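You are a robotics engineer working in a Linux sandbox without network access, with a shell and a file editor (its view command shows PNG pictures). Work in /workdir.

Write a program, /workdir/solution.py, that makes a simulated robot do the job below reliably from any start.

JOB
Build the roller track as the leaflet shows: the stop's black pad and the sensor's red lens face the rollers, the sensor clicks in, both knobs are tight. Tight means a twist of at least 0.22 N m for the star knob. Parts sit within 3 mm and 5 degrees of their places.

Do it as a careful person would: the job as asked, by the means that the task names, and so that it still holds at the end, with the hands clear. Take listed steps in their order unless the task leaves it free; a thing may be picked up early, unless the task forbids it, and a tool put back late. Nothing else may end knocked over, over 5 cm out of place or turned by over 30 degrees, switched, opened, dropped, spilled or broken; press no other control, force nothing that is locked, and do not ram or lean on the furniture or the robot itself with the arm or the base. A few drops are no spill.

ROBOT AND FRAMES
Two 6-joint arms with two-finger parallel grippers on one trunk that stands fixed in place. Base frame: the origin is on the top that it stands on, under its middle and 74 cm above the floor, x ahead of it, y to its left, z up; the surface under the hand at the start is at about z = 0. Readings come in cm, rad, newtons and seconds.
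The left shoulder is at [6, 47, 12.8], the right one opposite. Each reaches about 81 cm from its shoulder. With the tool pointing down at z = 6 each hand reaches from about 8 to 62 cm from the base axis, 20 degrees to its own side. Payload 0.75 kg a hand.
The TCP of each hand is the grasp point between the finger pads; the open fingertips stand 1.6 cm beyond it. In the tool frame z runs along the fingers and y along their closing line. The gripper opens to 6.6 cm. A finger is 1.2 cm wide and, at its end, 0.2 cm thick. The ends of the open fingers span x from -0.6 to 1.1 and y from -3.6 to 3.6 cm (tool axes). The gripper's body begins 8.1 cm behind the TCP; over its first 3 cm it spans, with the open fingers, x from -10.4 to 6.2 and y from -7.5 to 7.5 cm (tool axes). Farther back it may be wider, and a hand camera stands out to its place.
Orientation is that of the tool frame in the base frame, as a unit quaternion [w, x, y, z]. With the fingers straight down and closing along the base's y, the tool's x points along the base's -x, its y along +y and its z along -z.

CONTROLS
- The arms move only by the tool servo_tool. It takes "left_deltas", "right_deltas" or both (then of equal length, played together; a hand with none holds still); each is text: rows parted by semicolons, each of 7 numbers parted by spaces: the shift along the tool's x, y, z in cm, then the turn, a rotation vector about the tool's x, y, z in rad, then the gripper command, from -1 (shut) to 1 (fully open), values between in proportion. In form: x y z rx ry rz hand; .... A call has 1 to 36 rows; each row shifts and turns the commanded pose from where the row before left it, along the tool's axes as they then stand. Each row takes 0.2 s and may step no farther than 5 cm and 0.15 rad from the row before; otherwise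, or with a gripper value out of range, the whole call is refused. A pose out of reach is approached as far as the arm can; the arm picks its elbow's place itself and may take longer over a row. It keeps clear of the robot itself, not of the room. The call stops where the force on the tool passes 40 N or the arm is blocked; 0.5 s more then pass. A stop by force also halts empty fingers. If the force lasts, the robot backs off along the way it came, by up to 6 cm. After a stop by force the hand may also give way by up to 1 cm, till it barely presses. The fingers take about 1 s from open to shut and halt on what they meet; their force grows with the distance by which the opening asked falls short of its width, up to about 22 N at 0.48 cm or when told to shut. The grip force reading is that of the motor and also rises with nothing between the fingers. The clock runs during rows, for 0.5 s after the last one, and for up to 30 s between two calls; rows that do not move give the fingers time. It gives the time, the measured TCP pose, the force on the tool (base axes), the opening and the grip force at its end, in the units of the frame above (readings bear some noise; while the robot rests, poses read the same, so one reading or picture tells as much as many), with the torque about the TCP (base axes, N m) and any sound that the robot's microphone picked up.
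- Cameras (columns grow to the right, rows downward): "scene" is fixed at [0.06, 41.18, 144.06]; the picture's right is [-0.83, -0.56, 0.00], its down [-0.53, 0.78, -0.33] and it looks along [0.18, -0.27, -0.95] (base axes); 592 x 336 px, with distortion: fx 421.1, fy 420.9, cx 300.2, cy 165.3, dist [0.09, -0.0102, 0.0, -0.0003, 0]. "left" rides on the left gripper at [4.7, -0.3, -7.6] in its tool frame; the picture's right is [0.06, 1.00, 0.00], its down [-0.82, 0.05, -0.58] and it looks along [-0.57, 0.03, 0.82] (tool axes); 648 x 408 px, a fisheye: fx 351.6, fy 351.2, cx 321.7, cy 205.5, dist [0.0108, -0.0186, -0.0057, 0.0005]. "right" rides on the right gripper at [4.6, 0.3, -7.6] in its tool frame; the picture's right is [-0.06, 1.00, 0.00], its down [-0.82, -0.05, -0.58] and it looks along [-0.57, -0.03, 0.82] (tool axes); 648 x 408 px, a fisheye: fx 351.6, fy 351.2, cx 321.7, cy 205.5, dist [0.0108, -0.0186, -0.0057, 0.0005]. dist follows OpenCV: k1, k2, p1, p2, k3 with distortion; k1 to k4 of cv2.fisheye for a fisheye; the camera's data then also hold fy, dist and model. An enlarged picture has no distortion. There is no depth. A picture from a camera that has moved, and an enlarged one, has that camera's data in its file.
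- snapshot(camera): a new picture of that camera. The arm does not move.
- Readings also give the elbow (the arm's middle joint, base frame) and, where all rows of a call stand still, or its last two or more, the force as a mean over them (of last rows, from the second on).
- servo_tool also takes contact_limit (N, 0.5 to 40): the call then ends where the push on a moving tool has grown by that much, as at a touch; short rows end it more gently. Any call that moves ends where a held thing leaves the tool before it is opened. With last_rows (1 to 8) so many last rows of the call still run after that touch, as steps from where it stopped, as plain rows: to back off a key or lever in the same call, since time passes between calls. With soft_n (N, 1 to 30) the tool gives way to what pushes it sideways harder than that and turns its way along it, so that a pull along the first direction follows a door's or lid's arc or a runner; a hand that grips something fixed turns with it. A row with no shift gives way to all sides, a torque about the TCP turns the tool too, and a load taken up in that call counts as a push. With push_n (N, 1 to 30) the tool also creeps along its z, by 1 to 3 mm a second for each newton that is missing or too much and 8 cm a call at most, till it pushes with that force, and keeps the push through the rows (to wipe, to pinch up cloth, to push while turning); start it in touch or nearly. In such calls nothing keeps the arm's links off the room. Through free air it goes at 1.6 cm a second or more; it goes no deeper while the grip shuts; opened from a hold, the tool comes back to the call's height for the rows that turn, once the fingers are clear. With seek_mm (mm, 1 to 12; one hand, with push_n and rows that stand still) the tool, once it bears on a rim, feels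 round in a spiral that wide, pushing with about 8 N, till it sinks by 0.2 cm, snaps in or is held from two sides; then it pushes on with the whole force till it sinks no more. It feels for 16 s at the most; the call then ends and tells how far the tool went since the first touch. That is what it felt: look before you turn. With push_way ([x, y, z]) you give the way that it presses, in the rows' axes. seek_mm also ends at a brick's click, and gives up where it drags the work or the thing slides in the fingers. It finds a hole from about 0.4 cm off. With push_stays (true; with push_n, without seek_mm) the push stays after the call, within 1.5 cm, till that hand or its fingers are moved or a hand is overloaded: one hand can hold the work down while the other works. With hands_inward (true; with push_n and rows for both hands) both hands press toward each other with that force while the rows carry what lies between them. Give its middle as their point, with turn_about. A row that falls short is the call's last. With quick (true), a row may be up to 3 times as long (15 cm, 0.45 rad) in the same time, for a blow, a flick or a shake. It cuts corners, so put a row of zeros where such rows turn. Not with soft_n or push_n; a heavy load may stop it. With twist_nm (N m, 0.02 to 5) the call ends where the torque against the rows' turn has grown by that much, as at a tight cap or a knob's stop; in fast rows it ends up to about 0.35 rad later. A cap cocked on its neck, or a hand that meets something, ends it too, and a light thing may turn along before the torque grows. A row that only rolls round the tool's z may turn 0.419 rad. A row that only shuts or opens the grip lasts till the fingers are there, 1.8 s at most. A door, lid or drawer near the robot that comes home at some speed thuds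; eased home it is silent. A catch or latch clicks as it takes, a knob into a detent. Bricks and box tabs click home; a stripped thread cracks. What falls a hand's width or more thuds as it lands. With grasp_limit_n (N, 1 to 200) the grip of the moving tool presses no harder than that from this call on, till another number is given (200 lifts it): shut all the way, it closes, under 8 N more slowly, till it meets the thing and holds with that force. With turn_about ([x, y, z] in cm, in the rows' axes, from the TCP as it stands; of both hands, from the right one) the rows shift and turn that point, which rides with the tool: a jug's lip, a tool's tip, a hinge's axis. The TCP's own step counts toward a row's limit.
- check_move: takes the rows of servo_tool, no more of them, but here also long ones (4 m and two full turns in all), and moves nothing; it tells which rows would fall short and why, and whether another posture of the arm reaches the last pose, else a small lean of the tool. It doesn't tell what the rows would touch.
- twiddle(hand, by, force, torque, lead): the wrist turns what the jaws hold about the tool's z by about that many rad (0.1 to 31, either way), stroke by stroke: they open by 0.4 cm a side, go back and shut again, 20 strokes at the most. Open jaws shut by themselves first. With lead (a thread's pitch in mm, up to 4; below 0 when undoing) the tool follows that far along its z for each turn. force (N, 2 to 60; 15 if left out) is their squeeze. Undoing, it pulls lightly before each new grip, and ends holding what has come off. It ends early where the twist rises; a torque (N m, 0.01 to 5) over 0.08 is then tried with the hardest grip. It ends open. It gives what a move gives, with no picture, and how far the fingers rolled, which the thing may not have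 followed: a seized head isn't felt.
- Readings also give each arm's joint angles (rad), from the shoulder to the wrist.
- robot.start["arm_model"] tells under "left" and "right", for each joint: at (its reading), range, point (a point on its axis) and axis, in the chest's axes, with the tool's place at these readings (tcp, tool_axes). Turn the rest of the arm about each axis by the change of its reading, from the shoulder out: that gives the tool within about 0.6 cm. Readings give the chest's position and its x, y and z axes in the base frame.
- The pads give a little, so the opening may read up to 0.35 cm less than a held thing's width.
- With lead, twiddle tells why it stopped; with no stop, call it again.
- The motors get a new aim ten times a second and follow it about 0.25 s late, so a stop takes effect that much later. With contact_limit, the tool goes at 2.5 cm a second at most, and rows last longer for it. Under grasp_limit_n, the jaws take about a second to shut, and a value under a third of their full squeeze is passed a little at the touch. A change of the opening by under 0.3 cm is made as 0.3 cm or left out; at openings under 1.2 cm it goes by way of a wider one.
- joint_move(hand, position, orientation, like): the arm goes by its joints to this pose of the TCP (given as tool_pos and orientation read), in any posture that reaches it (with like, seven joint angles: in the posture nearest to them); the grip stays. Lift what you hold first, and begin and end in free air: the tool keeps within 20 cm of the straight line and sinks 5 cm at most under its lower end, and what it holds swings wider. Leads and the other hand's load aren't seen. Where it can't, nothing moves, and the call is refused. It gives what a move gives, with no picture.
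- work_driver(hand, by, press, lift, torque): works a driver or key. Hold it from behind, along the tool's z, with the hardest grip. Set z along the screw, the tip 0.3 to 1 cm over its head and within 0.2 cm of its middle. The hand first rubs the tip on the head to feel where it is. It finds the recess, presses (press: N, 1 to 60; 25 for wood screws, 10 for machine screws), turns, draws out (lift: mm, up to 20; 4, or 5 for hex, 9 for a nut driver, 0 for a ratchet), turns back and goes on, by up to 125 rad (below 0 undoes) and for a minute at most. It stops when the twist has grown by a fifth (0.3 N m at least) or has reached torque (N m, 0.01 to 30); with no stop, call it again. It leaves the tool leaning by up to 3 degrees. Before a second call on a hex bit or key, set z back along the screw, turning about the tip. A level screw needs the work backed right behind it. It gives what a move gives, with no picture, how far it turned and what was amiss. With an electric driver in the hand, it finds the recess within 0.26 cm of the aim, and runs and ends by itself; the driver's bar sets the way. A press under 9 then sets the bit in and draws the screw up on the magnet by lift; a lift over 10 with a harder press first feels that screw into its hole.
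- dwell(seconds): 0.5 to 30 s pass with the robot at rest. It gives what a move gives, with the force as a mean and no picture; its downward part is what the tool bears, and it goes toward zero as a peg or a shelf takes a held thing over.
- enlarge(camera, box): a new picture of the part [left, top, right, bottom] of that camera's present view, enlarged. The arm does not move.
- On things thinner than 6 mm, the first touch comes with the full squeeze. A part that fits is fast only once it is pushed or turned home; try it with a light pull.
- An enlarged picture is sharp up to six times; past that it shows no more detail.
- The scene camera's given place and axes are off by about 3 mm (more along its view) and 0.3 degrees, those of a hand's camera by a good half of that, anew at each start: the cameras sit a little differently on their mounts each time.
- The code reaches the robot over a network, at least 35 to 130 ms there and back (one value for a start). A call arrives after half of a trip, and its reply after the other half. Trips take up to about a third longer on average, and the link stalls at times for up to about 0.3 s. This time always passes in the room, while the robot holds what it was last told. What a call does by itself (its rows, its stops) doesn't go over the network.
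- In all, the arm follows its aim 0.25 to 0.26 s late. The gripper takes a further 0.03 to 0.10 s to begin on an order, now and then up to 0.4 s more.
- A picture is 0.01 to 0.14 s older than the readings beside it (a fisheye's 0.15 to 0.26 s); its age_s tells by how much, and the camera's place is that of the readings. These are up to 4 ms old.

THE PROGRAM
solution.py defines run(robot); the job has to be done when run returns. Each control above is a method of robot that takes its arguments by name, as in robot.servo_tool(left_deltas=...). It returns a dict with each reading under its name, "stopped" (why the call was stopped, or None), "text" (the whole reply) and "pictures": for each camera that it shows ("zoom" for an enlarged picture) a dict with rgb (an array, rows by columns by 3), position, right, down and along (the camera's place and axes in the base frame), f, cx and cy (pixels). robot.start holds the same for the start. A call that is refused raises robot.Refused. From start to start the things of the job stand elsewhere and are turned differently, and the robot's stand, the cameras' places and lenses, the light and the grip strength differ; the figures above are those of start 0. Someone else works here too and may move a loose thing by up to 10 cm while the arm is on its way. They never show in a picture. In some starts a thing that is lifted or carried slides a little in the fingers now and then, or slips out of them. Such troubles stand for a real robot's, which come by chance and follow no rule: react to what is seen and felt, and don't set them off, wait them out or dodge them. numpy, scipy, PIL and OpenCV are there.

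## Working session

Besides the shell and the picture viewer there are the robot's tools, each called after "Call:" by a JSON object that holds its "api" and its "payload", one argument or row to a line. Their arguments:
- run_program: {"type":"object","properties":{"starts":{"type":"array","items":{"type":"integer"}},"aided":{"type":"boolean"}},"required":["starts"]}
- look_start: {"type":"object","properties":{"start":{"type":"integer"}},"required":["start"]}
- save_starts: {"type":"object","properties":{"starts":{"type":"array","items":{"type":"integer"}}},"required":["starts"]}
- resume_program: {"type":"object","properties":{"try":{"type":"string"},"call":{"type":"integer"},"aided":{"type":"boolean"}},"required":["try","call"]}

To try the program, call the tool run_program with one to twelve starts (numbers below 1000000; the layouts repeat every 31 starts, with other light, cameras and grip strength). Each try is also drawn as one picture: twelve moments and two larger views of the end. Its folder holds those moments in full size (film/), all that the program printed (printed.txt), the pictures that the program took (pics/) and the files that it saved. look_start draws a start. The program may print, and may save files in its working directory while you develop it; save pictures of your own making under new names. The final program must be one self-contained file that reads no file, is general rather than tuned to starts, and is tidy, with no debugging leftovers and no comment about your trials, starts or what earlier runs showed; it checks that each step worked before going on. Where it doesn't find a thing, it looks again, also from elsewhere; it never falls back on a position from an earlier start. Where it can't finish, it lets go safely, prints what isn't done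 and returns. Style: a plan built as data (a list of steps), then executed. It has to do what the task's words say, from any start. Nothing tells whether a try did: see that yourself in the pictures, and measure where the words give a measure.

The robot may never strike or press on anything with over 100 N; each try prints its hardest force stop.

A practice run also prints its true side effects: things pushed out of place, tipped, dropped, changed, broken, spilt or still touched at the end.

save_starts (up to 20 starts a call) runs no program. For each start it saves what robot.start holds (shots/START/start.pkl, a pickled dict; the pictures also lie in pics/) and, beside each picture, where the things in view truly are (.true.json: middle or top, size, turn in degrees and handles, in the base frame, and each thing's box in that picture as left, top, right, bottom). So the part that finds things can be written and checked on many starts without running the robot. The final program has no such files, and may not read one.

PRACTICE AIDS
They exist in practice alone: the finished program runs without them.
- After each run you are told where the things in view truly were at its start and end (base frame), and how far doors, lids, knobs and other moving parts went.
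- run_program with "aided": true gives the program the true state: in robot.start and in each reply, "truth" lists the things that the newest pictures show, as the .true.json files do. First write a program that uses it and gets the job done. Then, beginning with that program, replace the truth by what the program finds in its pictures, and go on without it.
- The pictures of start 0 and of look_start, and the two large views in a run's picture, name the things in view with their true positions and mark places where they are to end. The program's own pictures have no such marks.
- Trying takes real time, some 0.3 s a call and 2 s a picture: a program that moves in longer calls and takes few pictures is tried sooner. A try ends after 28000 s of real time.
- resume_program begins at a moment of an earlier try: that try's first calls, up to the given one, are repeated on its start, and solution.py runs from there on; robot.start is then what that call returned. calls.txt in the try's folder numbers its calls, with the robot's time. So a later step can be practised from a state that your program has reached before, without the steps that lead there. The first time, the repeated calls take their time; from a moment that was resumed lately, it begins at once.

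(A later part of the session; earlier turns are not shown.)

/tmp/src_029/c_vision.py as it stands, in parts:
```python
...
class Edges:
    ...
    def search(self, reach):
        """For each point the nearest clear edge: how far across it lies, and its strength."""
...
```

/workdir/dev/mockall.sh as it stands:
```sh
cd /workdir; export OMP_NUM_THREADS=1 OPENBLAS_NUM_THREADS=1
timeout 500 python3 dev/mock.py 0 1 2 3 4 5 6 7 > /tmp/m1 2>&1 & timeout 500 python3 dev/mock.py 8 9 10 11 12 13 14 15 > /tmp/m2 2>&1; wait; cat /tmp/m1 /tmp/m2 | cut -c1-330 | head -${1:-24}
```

```bash
cd /workdir; for r in runs/030_start6[3789] runs/030_start7[12] runs/031_start9*; do echo $r; grep -E "twist [0-9]" $r/dev.log | grep -v '>>' | tail -8 | awk '{printf "%s ",$3}'; echo; grep UNTWIST $r/dev.log | awk '{printf "%s:%s ",$3,$4}'; echo; done; sed -n 1,102p dev/hooks.py
```

```text
runs/030_start63
0.41 0.44 0.22 0.31 0.28 0.36 0.37 0.42 
1.502:-0.40 1.506:-0.25 1.509:-0.32 1.513:-0.22 1.516:-0.30 1.520:-0.22 1.523:-0.28 1.527:-0.30 1.530:-0.25 1.534:-0.31 1.537:-0.35 1.541:-0.21 1.546:-0.28 1.549:-0.31 1.553:-0.21 1.560:-0.33 1.565:-0.29 1.574:-0.34 1.576:-0.26 1.584:-0.25 1.591:-0.30 1.595:-0.23 1.603:-0.20 1.614:-0.23 1.619:-0.26 1.621:-0.23 1.628:-0.28 1.638:-0.25 1.640:-0.23 1.647:-0.23 1.659:-0.21 1.661:-0.22 1.673:-0.18 1.682:-0.25 1.692:-0.21 1.705:-0.20 1.715:-0.21 1.722:-0.23 1.734:-0.20 1.741:-0.21 1.748:-0.14 1.761:-0.12 1.769:-0.15 1.780:-0.21 1.788:-0.19 
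runs/030_start67
0.27 0.31 0.41 0.39 0.40 0.46 0.43 
0.225:-0.32 0.236:-0.33 0.241:-0.29 0.245:-0.28 0.257:-0.30 0.262:-0.27 0.274:-0.26 0.279:-0.24 0.293:-0.23 0.299:-0.23 0.307:-0.20 0.316:-0.26 0.321:-0.21 0.328:-0.23 0.335:-0.23 0.342:-0.19 0.348:-0.21 0.355:-0.18 0.365:-0.21 0.375:-0.23 0.386:-0.21 0.398:-0.18 0.410:-0.20 0.417:-0.20 0.430:-0.16 0.442:-0.19 0.447:-0.19 0.461:-0.17 0.470:-0.20 0.484:-0.17 0.498:-0.15 0.510:-0.17 0.517:-0.17 0.526:-0.16 0.541:-0.13 0.550:-0.14 0.562:-0.15 0.576:-0.13 0.585:-0.12 0.599:-0.13 0.616:-0.11 0.627:-0.09 0.639:-0.09 0.651:-0.06 0.667:-0.12 
runs/030_start68
0.34 0.41 0.43 0.28 0.31 0.33 0.37 0.43 
0.042:-0.38 0.047:-0.31 0.054:-0.38 0.059:-0.34 0.063:-0.26 0.071:-0.34 0.082:-0.34 0.090:-0.31 0.101:-0.26 0.111:-0.29 0.122:-0.26 0.131:-0.29 0.141:-0.27 0.150:-0.29 0.159:-0.27 0.169:-0.22 0.179:-0.22 0.190:-0.24 0.204:-0.21 0.216:-0.20 0.228:-0.22 0.241:-0.20 0.251:-0.15 0.261:-0.21 0.274:-0.19 0.284:-0.15 0.295:-0.16 0.307:-0.16 0.319:-0.18 0.331:-0.16 0.344:-0.16 0.354:-0.15 0.366:-0.16 0.377:-0.15 0.391:-0.17 0.403:-0.13 0.415:-0.14 0.427:-0.08 0.440:-0.11 0.453:-0.11 0.466:-0.16 0.480:-0.13 0.494:-0.08 0.506:-0.10 0.520:-0.12 
runs/030_start69
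0.25 0.31 0.35 0.37 0.35 0.47 0.37 0.45 
-1.228:-0.45 -1.232:-0.27 -1.235:-0.18 -1.237:-0.26 -1.240:-0.26 -1.242:-0.29 -1.245:-0.27 -1.249:-0.25 -1.251:-0.27 -1.254:-0.24 -1.256:-0.22 -1.259:-0.21 -1.261:-0.23 -1.265:-0.23 -1.266:-0.20 -1.268:-0.27 -1.272:-0.32 -1.277:-0.25 -1.280:-0.29 -1.284:-0.26 -1.286:-0.24 -1.289:-0.26 -1.291:-0.29 -1.294:-0.21 -1.298:-0.20 -1.300:-0.24 -1.303:-0.26 -1.307:-0.26 -1.310:-0.26 -1.312:-0.22 -1.315:-0.16 -1.317:-0.27 -1.321:-0.25 -1.326:-0.28 -1.329:-0.25 -1.333:-0.26 -1.336:-0.18 -1.338:-0.21 -1.341:-0.25 -1.345:-0.27 -1.348:-0.26 -1.352:-0.25 -1.355:-0.18 -1.357:-0.24 -1.361:-0.23 
runs/030_start71
0.42 0.32 0.38 0.45 
-1.830:-0.38 -1.827:-0.27 -1.825:-0.25 -1.815:-0.37 -1.806:-0.37 -1.802:-0.24 -1.795:-0.35 -1.792:-0.22 -1.787:-0.35 -1.783:-0.24 -1.781:-0.20 -1.774:-0.32 -1.771:-0.23 -1.766:-0.29 -1.762:-0.19 -1.755:-0.32 -1.746:-0.31 -1.743:-0.21 -1.736:-0.28 -1.733:-0.19 -1.724:-0.26 -1.720:-0.23 -1.705:-0.26 -1.691:-0.26 -1.689:-0.21 -1.675:-0.25 -1.668:-0.23 -1.663:-0.28 -1.657:-0.22 -1.654:-0.22 -1.649:-0.19 -1.642:-0.23 -1.631:-0.23 -1.619:-0.21 -1.609:-0.23 -1.605:-0.13 -1.593:-0.20 -1.581:-0.19 -1.577:-0.16 -1.567:-0.18 -1.561:-0.18 -1.549:-0.21 -1.539:-0.16 -1.527:-0.16 -1.523:-0.14 
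runs/030_start72
0.45 0.26 0.23 0.31 0.35 0.41 0.37 0.42 
2.101:-0.45 2.107:-0.35 2.108:-0.29 2.110:-0.28 2.114:-0.26 2.121:-0.36 2.124:-0.27 2.126:-0.22 2.128:-0.21 2.129:-0.24 2.131:-0.25 2.133:-0.24 2.136:-0.23 2.138:-0.34 2.142:-0.36 2.145:-0.22 2.149:-0.29 2.154:-0.31 2.157:-0.26 2.161:-0.30 2.164:-0.31 2.168:-0.24 2.171:-0.31 2.176:-0.33 2.182:-0.31 2.185:-0.26 2.190:-0.27 2.194:-0.20 2.197:-0.24 2.203:-0.29 2.208:-0.28 2.213:-0.24 2.218:-0.24 2.224:-0.23 2.227:-0.22 2.231:-0.19 2.234:-0.25 2.241:-0.25 2.245:-0.24 2.251:-0.27 2.258:-0.23 2.264:-0.18 2.271:-0.18 2.278:-0.21 2.285:-0.17 
runs/031_start93
0.49 0.52 
0.443:-0.33 0.451:-0.43 0.455:-0.28 0.458:-0.27 0.462:-0.33 0.464:-0.25 0.467:-0.35 0.471:-0.29 0.474:-0.28 0.478:-0.34 0.481:-0.28 0.485:-0.29 0.488:-0.30 0.490:-0.33 0.495:-0.26 0.499:-0.34 0.504:-0.32 0.509:-0.34 0.514:-0.28 0.520:-0.30 0.523:-0.32 0.528:-0.31 0.532:-0.31 0.535:-0.29 0.541:-0.30 0.544:-0.30 0.549:-0.28 0.556:-0.30 0.563:-0.28 0.570:-0.26 0.575:-0.22 0.579:-0.25 0.581:-0.25 0.588:-0.30 0.596:-0.22 0.603:-0.21 0.610:-0.24 0.619:-0.24 0.626:-0.21 0.635:-0.21 0.643:-0.29 0.656:-0.24 0.664:-0.23 0.673:-0.24 0.682:-0.19 
runs/031_start94
0.31 0.36 0.34 0.35 0.43 0.44 0.45 0.52 
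-1.665:-0.27 -1.663:-0.29 -1.659:-0.24 -1.652:-0.31 -1.651:-0.23 -1.649:-0.25 -1.647:-0.17 -1.644:-0.42 -1.640:-0.30 -1.637:-0.23 -1.635:-0.18 -1.633:-0.18 -1.628:-0.35 -1.624:-0.23 -1.623:-0.15 -1.619:-0.30 -1.617:-0.26 -1.614:-0.25 -1.610:-0.21 -1.609:-0.21 -1.605:-0.23 -1.597:-0.29 -1.593:-0.22 -1.591:-0.24 -1.590:-0.22 -1.588:-0.22 -1.584:-0.21 -1.583:-0.21 -1.579:-0.22 -1.570:-0.34 -1.567:-0.20 -1.565:-0.14 -1.560:-0.29 -1.556:-0.26 -1.553:-0.21 -1.551:-0.20 -1.541:-0.28 -1.539:-0.22 -1.535:-0.17 -1.534:-0.23 -1.532:-0.22 -1.528:-0.19 -1.527:-0.16 -1.527:-0.17 -1.525:-0.22 
runs/031_start95
0.39 0.46 0.49 0.50 
1.387:-0.29 1.389:-0.25 1.392:-0.26 1.394:-0.31 1.396:-0.23 1.398:-0.28 1.401:-0.20 1.403:-0.27 1.405:-0.34 1.410:-0.26 1.412:-0.21 1.413:-0.28 1.415:-0.20 1.417:-0.25 1.419:-0.23 1.420:-0.22 1.424:-0.30 1.426:-0.20 1.431:-0.32 1.433:-0.22 1.434:-0.25 1.436:-0.14 1.440:-0.27 1.441:-0.26 1.443:-0.22 1.445:-0.31 1.448:-0.24 1.450:-0.29 1.454:-0.23 1.455:-0.27 1.457:-0.19 1.464:-0.29 1.466:-0.28 1.469:-0.25 1.471:-0.25 1.473:-0.29 1.476:-0.20 1.480:-0.26 1.481:-0.29 1.483:-0.21 1.487:-0.26 1.490:-0.27 1.494:-0.21 1.495:-0.30 1.499:-0.15 
runs/031_start97
0.37 0.37 0.41 0.39 0.48 0.51 
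0.043:-0.31 0.038:-0.22 0.036:-0.16 0.026:-0.13 0.024:-0.23 0.020:-0.36 0.017:-0.27 0.014:-0.25 0.010:-0.40 0.007:-0.29 0.003:-0.22 -0.000:-0.43 -0.004:-0.26 -0.007:-0.22 -0.009:-0.15 -0.013:-0.38 -0.016:-0.25 -0.020:-0.17 -0.023:-0.32 -0.027:-0.28 -0.028:-0.21 -0.030:-0.25 -0.034:-0.22 -0.041:-0.34 -0.044:-0.18 -0.048:-0.21 -0.053:-0.33 -0.056:-0.20 -0.058:-0.19 -0.060:-0.16 -0.062:-0.11 -0.063:-0.23 -0.065:-0.17 -0.067:-0.21 -0.069:-0.15 -0.070:-0.19 -0.074:-0.23 -0.076:-0.15 -0.077:-0.17 -0.079:-0.16 -0.084:-0.26 -0.089:-0.22 -0.091:-0.18 -0.091:-0.10 -0.091:-0.12 
import os,pickle,time,json
import numpy as np, cv2
np.set_printoptions(precision=2,suppress=True,linewidth=220)
class Dev:
    def __init__(s,G): s.G=G; s.f=None; s.n=0; s.t=0; s.calls=0; s.pic=0; s.truth={}; s.moves=[]; s.t0=time.time(); s.keep=True
    def log(s,*a):
        if s.f is None: s.f=open('dev.log','w')
        print('%d|%.0f'%(s.calls,s.t),*a,file=s.f,flush=True)
    def called(s,cell,name,args,r):
        s.calls+=1; s.t=r.get('t',s.t); s.cell=cell
        if r.get('pictures'): s.pic+=1
        if r.get('truth'): s.truth=r['truth']
        extra=[l for l in r['text'].split('\n') if not l.startswith(('left_','right_','t:','chest','taken')) and 'joints allow' not in l and 'times; it has' not in l]
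        if extra or r.get('stopped'): s.log('  >>',name,{k:v for k,v in args.items() if 'deltas' not in k},r.get('stopped'),'|'.join(extra)[:500])
    def moved(s,arm,goal,way,run,free,r):
        s.moves.append((arm.name,goal,arm.read,arm.aim,way,run,free,arm.held and arm.held.kind.name,arm.force,s.calls))
        if len(s.moves)%20==0: s.save()
    def save(s): pickle.dump(s.moves,open('moves.pkl','wb'))
    def err(s,t):
        G=s.G; names={'frame':'track frame','cradle':'roller cradle','sensor':'photo sensor'}
        tr=s.truth['things'] if isinstance(s.truth,dict) and 'things' in s.truth else s.truth
        c=[x for x in tr or [] if isinstance(x,dict) and x.get('name')==names.get(t.kind.name,t.kind.name)]
        if not c: return ''
        p=G['apply'](t.pose,(2.25,1.4,3.2)) if t.kind.name=='frame' else t.centre
        x=min(c,key=lambda x:np.linalg.norm(x['centre']-p)); return 'e'+str(np.round(p-x['centre'],2))
    def fitted(s,cell,eye,things,fit,tag=''):
        G=s.G; s.n+=1; v=fit.view; P=fit.poses; out=[]
        for k,t in enumerate(things):
            d=G['difference'](G['inverse'](fit.start[0])@fit.start[k+1],G['inverse'](P[0])@P[k+1])
            out.append('%s m%.2f n%.0f d%.2f/%.1f %s'%(t.kind.name,fit.match[k],fit.shown[k],np.linalg.norm(d[:3]),np.degrees(np.linalg.norm(d[3:])),s.err(t)))
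        s.log('fit#%d'%s.n,tag,eye.name,'z' if not v.fisheye and not any(v.dist) else '','x%.1f'%np.linalg.norm(fit.x),' ; '.join(out))
        im=np.ascontiguousarray(v.rgb).copy()
        for _,e,_ in fit.edges():
            o,st=e.search(2.5)
            for p,oo,ss in zip(e.pixels,o,st):
                c=(0,255,0) if ss>0 and abs(oo)<1.2 else (255,0,255) if ss==0 else (255,128,0)
                cv2.circle(im,tuple(int(x) for x in p*16),10,c,-1,cv2.LINE_AA,4)
        os.makedirs('fits',exist_ok=True); cv2.imwrite('fits/%03d.jpg'%s.n,im[...,::-1],[1,92])
        if s.keep:
            kinds={id(K.shape):n for n,K in G.items() if isinstance(K,G['Kind'])}; kinds.update({id(S):n for n,S in G.items() if isinstance(S,G['Shape'])}); kinds.update({id(S):k for k,S in G['FINGERS'].items()})
            nm=lambda B:[(kinds[id(a)],b) for a,b in B]
            vv={k:x for k,x in v.__dict__.items() if k not in('image','rgb','camera')}
            pickle.dump(dict(view=vv,png=cv2.imencode('.png',v.rgb)[1],start=fit.start,shapes=[kinds[id(x)] for x in fit.shapes],root=fit.root,x=fit.x,others=nm(fit.others),riders=nm(fit.riders),eye=eye.name,truth=s.truth),open('fits/%03d.pkl'%s.n,'wb'))
    def state(s,cell):
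        if s.opt.pop('force',0):
            for g in s.G['GUIDE'].grasps+s.G['SENSOR'].grasps:
                if not (g.askew or g.width>4): g.cost0=g.cost; g.cost+=50
        for a in cell.arms: s.log(a.name,'off',np.degrees(a.offsets),'sd',np.degrees(np.sqrt(np.diag(cell.belief.covariance)[a.offset_span])),'sag',np.degrees(a.sag),'fr',np.degrees(a.friction))
        for t in cell.things:
            if t.found: s.log('  ',t.kind.name,t.centre,'%.0f'%np.degrees(s.G['heading'](t.pose)),s.err(t))
        s.log('real %.0fs cpu %.0fs pics %d'%(time.time()-s.t0,time.process_time(),s.pic)); s.save()
    def _names(s): return {id(v):k for k,v in s.G.items() if isinstance(v,(s.G['Kind'],s.G['Shape'])) or isinstance(v,type) and v.__module__==s.G['Kind'].__module__}
    def checkpoint(s,cell):
        if s.opt.get('mock'): return
        N=s._names(); N[id(cell.robot)]='robot'
        class P(pickle.Pickler):
            def persistent_id(p,o): return N.get(id(o))
            def reducer_override(p,o):
                if isinstance(o,s.G['View']): return (object.__new__,(type(o),),{k:v for k,v in o.__dict__.items() if k not in('rgb','image')})
                if id(type(o)) in N and not isinstance(o,(type,tuple)): return (object.__new__,(type(o),),o.__dict__)
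                return NotImplemented
        os.makedirs('cp',exist_ok=True); P(open('cp/%d.pkl'%s.calls,'wb')).dump(cell)
    def restore(s,robot):
        if 'resume' not in s.opt: return None
        import glob
        run,call=s.opt['resume']
        class U(pickle.Unpickler):
            def persistent_load(p,n): return robot if n=='robot' else s.G[n]
        s.calls=call; cell=U(open(glob.glob('/workdir/runs/%s/cp/%d.pkl'%(run,call))[0],'rb')).load(); return cell
    def peek(s,cell,arm):
        if s.opt.get('mock') or not s.opt.get('peek'): return
        cell.picture(cell.other(arm).camera,cell.outline([arm.held]))
        tr=s.truth['things'] if isinstance(s.truth,dict) and 'things' in s.truth else s.truth
        s.log('PEEK',[(x['name'],x['centre'],x['yaw'],x['tilt']) for x in tr or [] if x['name'] in('star knob','guide rail','track frame','photo sensor') and x['centre'][2]>2])
    def guessed(s,cell,view,thing,guesses):
        G=s.G
        for g in guesses[:4]:
            thing.put(g.place,np.zeros(6)); s.log('   guess %.0f m%.2f n%.0f'%(g.score,g.met/g.shown,g.shown),thing.centre,'up',g.place[2,:3],s.err(thing))
        if guesses:
            thing.put(guesses[0].place,np.full(6,1e-3)); s.fitted(cell,view.camera,[thing],cell.fit(view,[thing])[0].refine((3,)),'guess')
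        thing.lose()
    def drop(s,cell,arm,where):
        G=s.G; D=s.opt.get('drop')
        for g in arm.held.kind.grasps: g.cost=getattr(g,'cost0',g.cost)
        if not D or D[0][0] not in arm.held.kind.name or D[0][1]!=where: return
        _,_,up,rv=D.pop(0)
        if up or any(rv):
            T=G['raised'](arm.pose,up)@G['pose'](rotation=G['turn'](np.radians(rv)))
            try: cell.travel(arm,arm.within_reach(T,58))
            except G['Setback'] as e: s.log('drop pose',e); cell.travel(arm,arm.within_reach(G['raised'](arm.pose,up),58))
        s.log('DROP',arm.held.kind.name,arm.held.centre); arm.set_opening(G['WIDE']); arm.set_opening(0); s.checkpoint(cell)
        raise G['Setback']('dropped')
    def slip(s,arm,path,free):
        rate=s.opt.get('slip')
        if not rate or not arm.held or not free or getattr(s,'busy',0): return
        if not hasattr(s,'rng'): s.rng=np.random.default_rng(int(abs(arm.read).sum()*1e6))
        if s.rng.uniform()>rate*len(path)*s.opt.get('weights',{}).get(arm.held.kind.name.split()[-1],1): return
        s.busy=1
        try: arm.follow(path[:s.rng.integers(len(path))+1])
        finally: s.busy=0
        s.log('DROP',arm.held.kind.name,arm.held.centre,'in frame',s.G['apply'](s.G['inverse'](s.cell.frame.pose),arm.held.centre)); arm.set_opening(min(arm.gap+1.2,6.6)); arm.set_opening(0)
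        raise s.G['Setback']('dropped')
```

```bash
cd /workdir; awk -F'|' '$1>=48 && $1<=70' runs/031_start95/dev.log | cut -c1-260; grep -h -c SETBACK runs/029*/dev.log | tr '\n' ' '; grep -h SETBACK runs/029*/dev.log
```

```text
50|110 sweep right guide rail 0.58 [ 48.5 -12.    0. ]
51|110 fit#25  right z x0.9 guide rail m0.99 n398 d0.36/0.9 e[-0.2   0.4  -0.02]
51|110 left off [ 0.12  0.17  0.24 -2.09  0.47 -1.9 ] sd [0.18 0.21 0.29 0.1  0.16 0.39] sag [ 0.11 -0.58 -0.39  0.08 -0.06  0.18] fr [0.25 0.48 0.28 0.11 0.11 0.33]
51|110 right off [-0.11  0.03 -0.06  2.06 -1.66 -5.29] sd [0.16 0.22 0.34 0.1  0.2  0.36] sag [-0.01 -0.91 -0.42  0.04 -0.06  0.1 ] fr [0.38 0.51 0.31 0.23 0.12 0.4 ]
51|110    frame [29.21  2.84  3.26] -88 e[0.08 0.34 0.  ]
51|110    cradle [ 26.55 -30.42   1.3 ] 84 e[-1.25 -1.82  0.  ]
51|110    cradle [32.46 30.7   1.3 ] 96 e[-0.14  0.6   0.  ]
51|110    brake roller [ 26.6  -30.43   2.2 ] 84 e[-1.2  -1.93  0.  ]
51|110    brake roller [32.47 30.73  2.19] 96 e[-0.13  0.53 -0.01]
51|110    steel roller [ 26.   -36.01   2.2 ] 84 e[-1.3  -1.91  0.  ]
51|110    steel roller [ 27.17 -24.86   2.2 ] 84 e[-1.13 -1.86 -0.  ]
51|110    steel roller [33.06 25.16  2.2 ] 96 e[-0.04  0.56  0.  ]
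51|110    steel roller [31.87 36.31  2.2 ] 96 e[-0.23  0.51 -0.  ]
51|110    leaflet [67.24 -1.12 13.25] -0 
51|110    bench [17.89  3.33 50.01] -2 
51|110    guide rail [50.7  29.82  0.78] 97 e[-0.1   0.82 -0.02]
51|110    guide rail [ 48.72 -11.74   0.78] 83 e[ 0.02  0.66 -0.02]
51|110    end stop [ 37.45 -43.51   2.5 ] 92 e[-1.15 -2.31 -0.  ]
51|110    sensor [ 46.67 -37.33   1.01] 100 e[-1.13 -2.13  0.01]
51|110    star knob [33.95 45.76  1.25] 56 e[-0.75 -1.54 -0.05]
51|110    star knob [60.45 31.08  1.25] 60 e[-0.15  0.98 -0.05]
51|110 real 91s cpu 21s pics 20
51|110 ==== STEP sensor clicked in 0
51|110 plan sensor [('right', 68, '57', [45.0, -38.0]), ('right', 68, '57', [32.0, -15.0]), ('right', 61, '50', [32.0, -15.0]), ('right', 61, '50', [42.0, -8.0])]
51|110 travel right [ 42.73 -38.83  15.35] routes [0.5] 2.50 2.50
54|118 sort sensor ['-10.8/0.24', '-15.1/0.20', '-11.3/0.23', '-14.1/0.21']
54|118 fit#26  right  x4.5 sensor m0.50 n64 d2.41/1.4 e[-1.13 -2.13  0.01] ; end stop m0.25 n145 d1.29/0.8 e[-1.15 -2.31 -0.  ]
54|118 fit#27 w right  x2.9 sensor m0.93 n62 d3.07/0.3 e[-1.13 -2.13  0.01] ; end stop m0.26 n143 d1.25/0.8 e[-1.15 -2.31 -0.  ]
54|118 stray? sensor 0.50 -> 0.93, -24.8 -> 8.9
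54|118 STRAY sensor 0.50 -> 0.93, -24.8 -> 8.9
54|118 SETBACK the end stop is not where it was
54|118 ==== STEP sensor clicked in 1
54|118 travel right [ 34.32 -44.34  22.67] routes [0.5] 2.50 2.50
57|124 sweep right end stop 0.70 [ 39.53 -40.93   0.  ]
58|124 sort end stop ['86.2/0.60', '158.9/0.78']
58|124 fit#28  right z x1.6 end stop m0.78 n426 d1.09/5.1 e[0.92 0.43 0.  ]
58|124 travel right [ 36.09 -41.37  25.21] routes [0.5] 2.50 2.50
61|130 sweep right end stop 0.69 [ 39.84 -40.65   0.  ]
61|130 sweep right end stop 0.41 [ 41.98 -44.15   0.69]
61|130 sweep right end stop 0.48 [ 39.71 -37.65   0.69]
61|130    guess 153 m0.76 n420 [ 39.79 -40.48   2.37] up [0.01 0.   1.  ] e[ 1.19  0.72 -0.13]
61|130    guess 136 m0.82 n328 [ 39.22 -40.82   2.4 ] up [-0.01  0.    1.  ] e[ 0.62  0.38 -0.1 ]
61|130    guess 92 m0.69 n330 [ 40.36 -38.84   1.23] up [ 1.   -0.08  0.03] e[ 1.76  2.36 -1.27]
61|130    guess 77 m0.60 n409 [ 39.43 -40.44   1.85] up [ 0.09 -0.01  1.  ] e[ 0.83  0.76 -0.65]
61|130 fit#29 guess right z x0.1 end stop m0.76 n420 d0.00/0.0 e[ 1.19  0.72 -0.13]
61|130 travel right [ 40.2  -51.34  22.63] routes [0.5] 2.50 2.50
64|140    guess 348 m0.89 n735 [ 39.05 -40.69   2.14] up [-0.    0.01  1.  ] e[ 0.45  0.51 -0.36]
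64|140    guess 301 m0.78 n810 [ 38.83 -40.37   2.01] up [ 0. -0.  1.] e[ 0.23  0.83 -0.49]
64|140    guess 113 m0.55 n805 [ 39.42 -40.33   1.85] up [ 0.09 -0.01  1.  ] e[ 0.82  0.87 -0.65]
64|140    guess 98 m0.54 n717 [ 39.4  -40.08   1.88] up [-0.09  0.01  1.  ] e[ 0.8   1.12 -0.62]
64|140 fit#30 guess right z x2.1 end stop m0.91 n405 d0.18/0.3 e[ 0.45  0.51 -0.36]
64|140 travel right [ 33.45 -26.74  20.37] routes [0.5] 2.50 2.50
68|153    guess 529 m0.89 n1124 [ 39.1  -40.84   2.03] up [-0.01 -0.    1.  ] e[ 0.5   0.36 -0.47]
68|153    guess 430 m0.77 n1210 [ 38.99 -40.55   1.98] up [0.01 0.   1.  ] e[ 0.39  0.65 -0.52]
68|153    guess 128 m0.54 n1091 [ 39.3  -40.48   1.86] up [ 0.09 -0.01  1.  ] e[ 0.7   0.72 -0.64]
68|153    guess 71 m0.48 n1098 [ 39.29 -40.21   1.89] up [-0.09  0.01  1.  ] e[ 0.69  0.99 -0.61]
68|153 fit#31 guess right z x0.8 end stop m0.04 n388 d0.11/0.1 e[ 0.5   0.36 -0.47]
68|153 plan sensor [('right', 79, '3', [46.0, -35.0]), ('right', 79, '3', [48.0, -46.0]), ('right', 69, '55', [48.0, -46.0]), ('right', 69, '56', [37.0, -48.0]), ('right', 61, '50', [37.0, -48.0]), ('right', 61, '50', [42.0, -8.0])]
68|153 travel right [ 47.64 -31.34  12.38] routes [0.5] 2.50 2.50
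0 1 0 0 0 0 0 0 1 0 0 1 252|414 SETBACK the brake roller has slipped out
201|343 SETBACK the brake roller has slipped out
325|575 SETBACK the sensor is not where it was
```

```bash
cd /workdir; cat dev/mock.py; bash dev/mockall.sh
```

```text
exec(open('/workdir/dev/ld.py').read())
import io,traceback
NAMES={'track frame':FRAME,'roller cradle':CRADLE,'steel roller':STEEL,'brake roller':BRAKE,'end stop':STOP,'guide rail':GUIDE,'star knob':KNOB,'photo sensor':SENSOR,'leaflet':LEAFLET}
class Mock:
    class Refused(Exception): pass
    def __init__(s,st):
        s.start=pickle.load(open(f'/workdir/shots/{st}/start.pkl','rb')); s.t=0; s.cell=None; s.n=0
        s.C={h:forward(d,np.delete(s.start[h+'_joint angles'],2)) for h,d in SIDES.items()}; s.gap={h:6.6 for h in SIDES}
    def reply(s,text=''):
        r={'t':s.t,'stopped':None,'text':text}; s.n+=1
        for h,d in SIDES.items():
            q=joints(d,s.C[h]); r[h+'_joint angles']=np.insert(q,2,0); r[h+'_tool_pos']=forward(d,q)[:3,3]; r[h+'_finger_gap']=s.gap[h]; r[h+'_wrist_force']=[0,0,0]; r[h+'_ft_torque']=[0,0,1]
        return r
    def dwell(s,seconds): s.t+=seconds; return s.reply()
    def joint_move(s,hand,position,orientation,like): s.C[hand]=pose(position,q2R(orientation)); return s.reply()
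    def twiddle(s,hand,**k): s.gap[hand]=4.1; return s.reply(TW)
    def servo_tool(s,**k):
        for h,d in SIDES.items():
            if h+'_deltas' not in k: continue
            rows=np.array([[float(v) for v in r.split()] for r in k[h+'_deltas'].split(';')]); assert len(rows)<=36
            stop='twist_nm' in k and len(rows)>8 and max(t.turned for t in s.cell.things if not t.fitted)>28
            if stop: rows=rows[:-6]
            for r in rows:
                assert np.linalg.norm(r[:3])<5 and (np.linalg.norm(r[3:6])<.15 or np.abs(r[:5]).max()<1e-4 and abs(r[5])<.419),r
                s.C[h]=s.C[h]@nudge(r[:6]); s.t+=.2
                if np.linalg.norm(wrist(d,s.C[h]))>60.55: return s.reply('out of reach')
            g=(r[6]+1)*3.3
            if g>0: s.gap[h]=g
            elif s.gap[h]>0:
                a=[a for a in s.cell.arms if a.name==h][0]
                if not a.held:
                    t=min(s.cell.standing(),key=lambda t:np.linalg.norm(t.centre-a.pose[:3,3])*(1 if t.kind.grasps else 99)-(3 if t.kind is GUIDE and not t.fitted else 0)); s.gap[h]=t.kind.grasps[0].width-.1 if np.linalg.norm(t.centre-a.pose[:3,3])<6 and not (t.kind is SENSOR and t.base is s.cell.frame) and (t.kind is KNOB or a.pose[2,3]<7.7) else 0
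        s.t+=.5; r=s.reply('heard: snap' if len(rows)==3 else '')
        if stop: r['stopped']='twist'
        return r
TW='the twist rose'
def setup(st,rng=None):
    TR=json.load(open(f'/workdir/shots/{st}/pics/000_scene.true.json'))['things']; R=Mock(st)
    def survey(c):
        R.cell=c
        for a in c.arms: a.sag*=0; a.friction*=0; a.take_aim()
        for a in c.arms: c.park(a)
        for t in TR:
            K=NAMES[t['name']]; T=tpose(t); x=[x for x in c.things if x.kind is K and not x.found][0]
            if K in(STEEL,BRAKE): T=raised(T,2.2)
            if K is SENSOR: T=T@K.rests[0]
            if K is LEAFLET: T=T@flat(0,0,np.pi/2)
            if rng is not None and K is not LEAFLET: T=shifted(T,np.r_[rng.normal(0,.1,2),0])
            x.put(T,np.zeros(6))
        for x in c.things:
            if x.kind is LEAFLET and not x.found: x.put(flat(69,0,0),np.zeros(6))
            if x.kind is BENCH: x.put(flat(80,c.frame.centre[1]-63,0),np.zeros(6))
    Cell.survey=survey; Cell.picture=lambda *a,**k:None; Cell.measure=lambda s,v,t,*a,**k:(list(t),[]); Cell.sort_out=lambda *a,**k:None; Cell.roller_sort=lambda *a:None; globals()['is_fast']=lambda a:True; globals()['print']=lambda *a,**k:None if len(a)==1 else __builtins__.print(*a,**k)
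    return R
if __name__=='__main__':
  for st in map(int,sys.argv[1:]):
    DEV.f=io.StringIO(); DEV.calls=0; DEV.opt={'steps':range(12),'mock':1}; DEV.save=lambda:None; t0=time.time(); R=setup(st)
    try: run(R)
    except Exception: print(st); traceback.print_exc(limit=-3)
    L=DEV.f.getvalue(); open(f'/tmp/mock{st}.log','w').write(L)
    P=[l.split(' ',2)[2] for l in L.split('\n') if ' plan ' in l]
    import re
    out=[]; 
    for blk in L.split('==== STEP')[1:]:
        p=[l for l in blk.split('\n') if ' plan ' in l][:1]
        e=re.findall(r"\('(\w)\w+', \d+, '(\w+)'",p[0]) if p else []
        out.append('/'.join(a[0].upper()+a[1]+'+'+b[1] for a,b in zip(e[::2],e[1::2]))+('!' if 'SETBACK' in blk else ''))
    print(st,'%.0fs %d calls cpu %.0f'%(R.t,R.n,time.time()-t0),' '.join(out),set(re.findall('SETBACK (.*)',L)))
0 623s 302 calls cpu 18  L0+0 L0+0 R0+0 R0+0 R0+0 L0+0 R0+0 R6+6/R0+0 L0+0 R5+6 L0+0 L1+0  set()
1 724s 336 calls cpu 20  L0+0 R0+0 L0+0 R0+0 R0+0 L0+0 R1+1 R1+0/L7+8 R3+3/L2+1 L0+3 L0+0 L1+1/R0+0  set()
2 630s 313 calls cpu 13  L0+0 L0+0 R0+0 R0+0 R0+0 L0+0 R0+0 R0+0/R5+6/R0+0 R1+2 L0+0 L1+0 L0+0  set()
3 621s 312 calls cpu 14  L0+0 L0+0 R0+1 R0+0 R0+0 L0+1 R0+0 R2+0/R5+6/R0+0 R3+3 L0+0 L1+2 L0+0  set()
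4 664s 319 calls cpu 12  L0+0 R0+0 L1+0 R0+0 L0+1 R0+0 R0+0 R1+1/R5+9 R0+0 L0+0 L0+0/R0+0 L0+0  set()
5 740s 362 calls cpu 51  L0+0 L0+0 R0+0 R0+0 R0+0 L0+0/R0+0 R0+0 R1+1/R5+6/R0+0 L1+4 R0+0 L0+0/R0+0 L2+1/L0+0  set()
6 658s 315 calls cpu 19  R0+0 L0+0 R0+0 L0+0 R0+1 L0+0 R1+0/R1+3 R0+0/L5+8 L0+0 R4+3 L0+0 L0+0  set()
7 648s 328 calls cpu 40  L0+0 L0+0 R0+0 R0+0 R0+0 L0+0/R0+0 R0+0 R6+6/R0+0 R0+0 L2+0 L0+0/R0+0 L0+0  set()
8 644s 325 calls cpu 19  L0+0 L0+0 R0+1 R1+1 R0+0 L0+1 R0+0 R3+0/R5+6/R0+1 R3+5 L0+0 L0+2 L3+3/L0+0  set()
9 609s 298 calls cpu 8  L0+0 L0+0 R0+1 R0+0 R0+0 L0+0 R1+0 R5+6/R0+0 L3+3 L0+0 L0+0 L0+0  set()
10 626s 316 calls cpu 15  L0+0 L0+0 R0+1 R0+0 R0+0 L0+0 R0+0 R0+0/R5+6/R0+0 R3+3 L0+0 L0+2 L2+0  set()
11 649s 328 calls cpu 30  L0+0 L0+0 R0+0 R0+0 R0+0 L0+0/R0+0 R0+0 R7+4/R0+0 R0+0 L0+0 L1+1/R0+0 L1+0  set()
12 681s 317 calls cpu 10  R0+0 L0+0 R0+0 L0+1 R0+0 L1+2 R1+0 R7+5/L0+0 L0+0 R1+0 L0+0 L1+1/R0+0  set()
13 634s 304 calls cpu 9  L0+1 R0+0 L0+0 R1+0 R0+0 L0+0 R2+0 R8+11 R3+1 L0+0 L1+2/R0+0 L0+0  set()
14 692s 321 calls cpu 13  L0+0 R0+0 L1+0 R0+0 R0+0 L0+0 R2+0 R4+3/L5+8 L0+0 R1+1 L0+0 L2+1/R0+0  set()
15 667s 384 calls cpu 12  L0+0 L0+0 R0+0 R0+0 R0+0 L1+4 R1+0 R0+0/R7+5 L0+0 R0+0 L0+2 L2+3/L0+0  set()
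```

```bash
cd /workdir; awk -F'|' '$1<=51' runs/031_start95/dev.log | grep -v -E 'travel|shade' | cut -c1-200 | head -120
```

```text
0|0 ==== STEP survey 0
6|14 sweep scene frame 0.44 [32.  21.5  0. ]
6|14 sweep scene frame 0.42 [31.   9.5  0. ]
6|14 sweep scene frame 0.41 [39.5 22.   0. ]
6|14 sweep scene frame 0.35 [25. 21.  0.]
9|21 sweep left frame 0.53 [26.5  4.   0. ]
10|21 sort frame ['306.6/0.89', '348.1/0.96']
10|21 fit#1  left z x1.5 frame m0.96 n627 d0.40/1.9 e[-1.08 -0.67  0.  ]
13|26 fit#2  left  x1.1 frame m0.89 n358 d0.08/0.1 e[-0.86 -0.07  0.  ]
16|32 sort frame ['149.5/0.91', '140.8/0.91']
16|32 fit#3  left  x2.5 frame m0.91 n298 d0.50/0.3 e[-0.97 -0.18  0.  ]
19|40 fit#4  left  x1.0 frame m0.89 n375 d0.08/0.1 e[-0.84 -0.11  0.  ]
22|45 fit#5  left  x1.3 frame m0.87 n391 d0.09/0.2 e[-0.81 -0.08  0.  ]
26|57 fit#6  right  x1.9 frame m0.90 n389 d3.45/5.4 e[-0.8  -0.04  0.  ]
29|63 sort frame ['192.7/0.92', '165.4/0.85']
29|63 fit#7  right  x2.0 frame m0.92 n372 d0.34/0.3 e[-0.33  0.21  0.  ]
32|71 fit#8  right  x1.0 frame m0.91 n300 d0.08/0.1 e[ 0.03  0.32 -0.  ]
35|76 fit#9  right  x0.6 frame m0.91 n414 d0.05/0.1 e[ 0.03  0.32 -0.  ]
38|83 sweep scene cradle 0.61 [ 26.5 -30.5   0. ]
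39|83 fit#10  scene z x1.3 cradle m0.76 n373 d0.76/2.8 e[-1.3 -1.9  0. ]
39|83 sweep scene cradle 0.51 [32. 29.  0.]
39|83 sweep scene cradle 0.41 [ 27. -25.   0.]
39|83 sweep scene cradle 0.40 [32.5 23.5  0. ]
39|83 fit#11  scene z x0.3 brake roller m0.87 n116 d0.06/0.0 e[-1.47 -1.46  0.  ]
39|83 fit#12  scene z x0.2 steel roller m0.92 n115 d0.02/0.0 e[-1.53 -1.43  0.  ]
39|83 fit#13  scene z x0.4 steel roller m0.90 n118 d0.09/0.0 e[-1.4 -1.4 -0. ]
39|83 sweep scene leaflet 0.45 [67.5 -1.   0. ]
39|83 fit#14  scene  x0.7 leaflet m0.98 n41 d0.58/0.0 
39|83 sweep scene bench 0.40 [ 79. -65.   0.]
39|83 fit#15  scene  x0.3 bench m0.92 n27 d0.22/0.1 
39|83 sweep scene guide rail 0.50 [ 47.5 -15.    0. ]
39|83 sweep scene guide rail 0.47 [ 47.  -20.5   0. ]
39|83 sweep scene guide rail 0.44 [49.5 27.5  0. ]
39|83 sweep scene guide rail 0.40 [30.5 36.5  0. ]
39|83 sweep scene end stop 0.76 [ 38. -45.   0.]
40|83 sort end stop ['79.7/0.82', '60.5/0.66']
40|83 fit#16  scene z x3.0 end stop m0.82 n203 d2.17/4.5 e[-0.58 -3.95  0.  ]
40|83 sweep scene sensor 0.69 [ 44.77 -38.04   0.71]
40|83 sort sensor ['23.9/0.87', '16.1/0.67', '17.3/0.74', '16.7/0.68']
40|83 fit#17  scene z x0.7 sensor m0.87 n52 d0.48/4.8 e[-1.   -2.3   0.02]
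40|83 sweep scene star knob 0.78 [34.2 45.6  0. ]
41|83 sort star knob ['25.0/0.98', '25.8/0.98', '22.6/0.96']
41|83 fit#18  scene z x0.5 star knob m0.98 n45 d0.34/3.6 e[-0.5  -1.7  -0.05]
41|83 sweep scene star knob 0.47 [60.3 28.8  0. ]
41|83 sweep scene star knob 0.45 [23.4 27.9  0. ]
41|83 sweep scene star knob 0.41 [ 38.4 -23.7   0. ]
44|97 sweep left cradle 0.67 [32. 31.  0.]
45|97 fit#19  left z x0.9 cradle m0.88 n529 d0.53/0.1 e[-0.6  0.9  0. ]
45|97 fit#20  left z x0.8 brake roller m0.90 n204 d0.07/0.0 e[-0.15  0.48  0.  ]
45|97 fit#21  left z x0.6 steel roller m0.93 n198 d0.05/0.0 e[-0.06  0.52 -0.  ]
45|97 fit#22  left z x0.7 steel roller m0.77 n212 d0.06/0.1 e[-0.23  0.46  0.  ]
45|97 sweep left guide rail 0.54 [50.5 30.   0. ]
46|97 fit#23  left z x0.9 guide rail m0.96 n391 d0.28/0.9 e[-0.3   1.   -0.02]
46|97 sweep left guide rail 0.41 [51. 25.  0.]
46|97 sweep left guide rail 0.40 [50. 35.  0.]
46|97 sweep left guide rail 0.37 [ 49.5 -11.5   0. ]
46|97 sweep left star knob 0.76 [60.6 30.9  0. ]
46|97 sort star knob ['23.8/0.84', '25.5/0.86', '23.5/0.85']
46|97 fit#24  left z x0.3 star knob m0.86 n56 d0.23/0.3 e[ 0.    0.8  -0.05]
50|110 sweep right guide rail 0.58 [ 48.5 -12.    0. ]
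51|110 fit#25  right z x0.9 guide rail m0.99 n398 d0.36/0.9 e[-0.2   0.4  -0.02]
51|110 left off [ 0.12  0.17  0.24 -2.09  0.47 -1.9 ] sd [0.18 0.21 0.29 0.1  0.16 0.39] sag [ 0.11 -0.58 -0.39  0.08 -0.06  0.18] fr [0.25 0.48 0.28 0.11 0.11 0.33]
51|110 right off [-0.11  0.03 -0.06  2.06 -1.66 -5.29] sd [0.16 0.22 0.34 0.1  0.2  0.36] sag [-0.01 -0.91 -0.42  0.04 -0.06  0.1 ] fr [0.38 0.51 0.31 0.23 0.12 0.4 ]
51|110    frame [29.21  2.84  3.26] -88 e[0.08 0.34 0.  ]
51|110    cradle [ 26.55 -30.42   1.3 ] 84 e[-1.25 -1.82  0.  ]
51|110    cradle [32.46 30.7   1.3 ] 96 e[-0.14  0.6   0.  ]
51|110    brake roller [ 26.6  -30.43   2.2 ] 84 e[-1.2  -1.93  0.  ]
51|110    brake roller [32.47 30.73  2.19] 96 e[-0.13  0.53 -0.01]
51|110    steel roller [ 26.   -36.01   2.2 ] 84 e[-1.3  -1.91  0.  ]
51|110    steel roller [ 27.17 -24.86   2.2 ] 84 e[-1.13 -1.86 -0.  ]
51|110    steel roller [33.06 25.16  2.2 ] 96 e[-0.04  0.56  0.  ]
51|110    steel roller [31.87 36.31  2.2 ] 96 e[-0.23  0.51 -0.  ]
51|110    leaflet [67.24 -1.12 13.25] -0 
51|110    bench [17.89  3.33 50.01] -2 
51|110    guide rail [50.7  29.82  0.78] 97 e[-0.1   0.82 -0.02]
51|110    guide rail [ 48.72 -11.74   0.78] 83 e[ 0.02  0.66 -0.02]
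51|110    end stop [ 37.45 -43.51   2.5 ] 92 e[-1.15 -2.31 -0.  ]
51|110    sensor [ 46.67 -37.33   1.01] 100 e[-1.13 -2.13  0.01]
51|110    star knob [33.95 45.76  1.25] 56 e[-0.75 -1.54 -0.05]
51|110    star knob [60.45 31.08  1.25] 60 e[-0.15  0.98 -0.05]
51|110 real 91s cpu 21s pics 20
51|110 ==== STEP sensor clicked in 0
51|110 plan sensor [('right', 68, '57', [45.0, -38.0]), ('right', 68, '57', [32.0, -15.0]), ('right', 61, '50', [32.0, -15.0]), ('right', 61, '50', [42.0, -8.0])]
```

```bash
cd /workdir; python3 - <<'E'
import glob,re,numpy as np
for d in sorted(glob.glob('runs/02[5-9]*')+glob.glob('runs/03*')):
    try: L=open(d+'/dev.log').read().split('\n')
    except: continue
    es=[];on=False
    for l in L:
        if ' right off ' in l and not es: on=True; continue
        if on:
            if ' real ' in l: break
            m=re.search(r'e\[\s*(\S+)\s+(\S+)\s+(\S+?)\s*\]',l)
            if m: es.append([float(x) for x in m.groups()])
    if es:
        es=np.array(es); print(d,'frame',es[0,:2],'max rel %.2f'%np.linalg.norm((es-es[0])[:,:2],axis=1).max())
E
```

```text
runs/026_start1 frame [-0.   -0.01] max rel 0.16
runs/026_start13 frame [ 0.1  -0.05] max rel 0.35
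runs/026_start15 frame [ 0.48 -0.07] max rel 0.40
runs/026_start3 frame [0.73 0.06] max rel 0.28
runs/026_start6 frame [-0.23 -0.19] max rel 2.30
runs/026_start7 frame [ 0.33 -0.19] max rel 0.20
runs/026_start8 frame [-0.94  0.35] max rel 0.86
runs/026_start9 frame [-0.57 -0.12] max rel 0.31
runs/028_start31 frame [-0.25  0.01] max rel 0.45
runs/028_start33 frame [-0.02  0.41] max rel 0.44
runs/028_start35 frame [-0.14 -0.03] max rel 0.45
runs/028_start37 frame [-0.41 -0.14] max rel 0.33
runs/029_start32 frame [0.03 0.06] max rel 0.15
runs/029_start34 frame [0.84 0.03] max rel 0.25
runs/029_start36 frame [-0.46 -0.01] max rel 0.32
runs/029_start38 frame [ 0.31 -0.24] max rel 0.18
runs/029_start39 frame [-0.97  0.27] max rel 0.77
runs/029_start41 frame [-0.19  0.11] max rel 0.12
runs/029_start42 frame [ 0.15 -0.33] max rel 1.53
runs/029_start43 frame [0.44 0.13] max rel 0.43
runs/029_start45 frame [-0.13  0.3 ] max rel 0.27
runs/029_start62 frame [-0.29  0.16] max rel 0.62
runs/029_start64 frame [0.   0.29] max rel 1.29
runs/029_start66 frame [-0.27 -0.07] max rel 0.40
runs/030_start63 frame [ 0.09 -0.03] max rel 2.21
runs/030_start65 frame [0.74 0.07] max rel 0.28
runs/030_start67 frame [-0.57 -0.04] max rel 0.15
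runs/030_start68 frame [-0.43 -0.19] max rel 0.53
runs/030_start69 frame [ 0.36 -0.18] max rel 0.21
runs/030_start70 frame [-0.83  0.24] max rel 3.18
runs/030_start71 frame [-0.6  -0.14] max rel 0.15
runs/030_start72 frame [-0.23  0.09] max rel 0.13
runs/031_start93 frame [-0.34  0.01] max rel 0.46
runs/031_start94 frame [0.18 0.09] max rel 3.22
runs/031_start95 frame [0.08 0.34] max rel 2.92
runs/031_start97 frame [-0.14 -0.05] max rel 0.15
```

```bash
cd /workdir; python3 - <<'E'
import glob,re,numpy as np
for d in ['026_start6','029_start42','029_start64','030_start63','030_start70','031_start94','026_start8','029_start39']:
    L=open('runs/'+d+'/dev.log').read().split('\n')
    print('==',d,[l[:60] for l in L if 'fit#1 ' in l])
    es=[];on=False
    for l in L:
        if ' right off ' in l and not es: on=True; continue
        if on:
            if ' real ' in l: break
            m=re.search(r'e\[\s*(\S+)\s+(\S+)\s+(\S+?)\s*\]',l)
            if m:
                es.append([float(x) for x in m.groups()])
                if len(es)==1 or np.linalg.norm(np.subtract(es[-1],es[0]))>0.7: print(l)
E
```

```text
== 026_start6 ['10|21 fit#1 no left z x1.4 frame m0.50 n563 d0.51/2.0 e[18.8']
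51|92    frame [28.98  8.53  3.26] -10 e[-0.23 -0.19 -0.  ]
51|92    cradle [ 30.62 -20.81   1.3 ] 87 e[ 0.42 -1.81  0.  ]
51|92    brake roller [ 30.67 -20.81   2.2 ] 87 e[ 0.47 -1.81  0.  ]
51|92    steel roller [ 30.3  -26.41   2.2 ] 87 e[ 0.5  -1.81  0.  ]
51|92    steel roller [ 31.   -15.22   2.2 ] 87 e[ 0.5  -1.82 -0.  ]
51|92    guide rail [52.98 32.98  0.78] 92 e[ 0.48 -1.42 -0.02]
51|92    end stop [ 28.17 -36.91   2.5 ] -92 e[ 0.67 -2.31 -0.  ]
51|92    sensor [ 51.86 -38.55   1.  ] 15 e[ 0.66 -2.05 -0.  ]
51|92    star knob [42.9  49.88  1.25] 50 e[ 0.4  -1.32 -0.05]
51|92    star knob [59.82 39.88  1.25] 17 e[ 0.42 -1.42 -0.05]
== 029_start42 ['7|14 fit#1  scene z x1.5 frame m0.93 n520 d0.41/0.8 e[ 1.03 ']
85|168    frame [28.27 -7.23  3.26] -83 e[ 0.15 -0.33  0.  ]
85|168    end stop [ 39.48 -61.3    2.5 ] 105 e[ 0.58 -1.8  -0.  ]
== 029_start64 ['10|21 fit#1  left z x1.4 frame m0.97 n614 d0.45/2.0 e[-0.58 ']
47|94    frame [29.13  2.79  3.26] -88 e[0.   0.29 0.  ]
47|94    cradle [ 28.27 -29.18   1.3 ] 85 e[ 0.47 -0.58  0.  ]
47|94    brake roller [ 28.32 -29.19   2.2 ] 85 e[ 0.52 -0.69  0.  ]
47|94    steel roller [ 27.76 -34.76   2.2 ] 84 e[ 0.46 -0.66 -0.  ]
47|94    steel roller [ 28.85 -23.61   2.2 ] 84 e[ 0.55 -0.61  0.  ]
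47|94    guide rail [ 49.21 -12.9    0.79] 82 e[ 0.51 -0.5  -0.01]
47|94    end stop [ 39.23 -42.04   2.5 ] 92 e[ 0.63 -0.84 -0.  ]
47|94    sensor [ 48.41 -35.94   1.01] 100 e[ 0.61 -0.74  0.01]
47|94    star knob [35.22 46.84  1.25] 57 e[ 0.52 -0.46 -0.05]
== 030_start63 ['7|14 fit#1  scene z x0.7 frame m0.93 n448 d0.55/0.3 e[0.32 0']
54|99    frame [27.09  3.79  3.26] -3 e[ 0.09 -0.03 -0.  ]
54|99    end stop [ 40.43 -44.74   2.5 ] -171 e[-0.17  2.16 -0.  ]
== 030_start70 ['7|14 fit#1  scene z x1.1 frame m0.90 n382 d0.34/1.0 e[ 1.42 ']
96|196    frame [34.8   3.94  3.26] -88 e[-0.83  0.24  0.  ]
96|196    star knob [39.84 52.19  6.35] 69 e[-3.66  1.69  5.05]
== 031_start94 ['7|14 fit#1  scene z x0.7 frame m0.94 n429 d0.37/0.1 e[0.32 0']
46|79    frame [27.19  3.91  3.26] -3 e[0.18 0.09 0.  ]
46|79    guide rail [57.99 43.89  0.78] 173 e[ 3.39 -0.11 -0.02]
== 026_start8 ['7|14 fit#1  scene z x1.3 frame m0.94 n535 d0.55/1.1 e[0.42 0']
79|163    frame [34.68  4.05  3.26] -88 e[-0.94  0.35  0.  ]
79|163    end stop [ 41.52 -47.82   2.5 ] -68 e[-0.08  0.38  0.  ]
== 029_start39 ['7|14 fit#1  scene z x1.8 frame m0.93 n472 d0.51/1.0 e[ 0.42 ']
79|168    frame [34.66  3.97  3.26] -88 e[-0.97  0.27  0.  ]
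79|168    end stop [ 41.36 -47.7    2.5 ] -68 e[-0.24  0.5  -0.  ]
```

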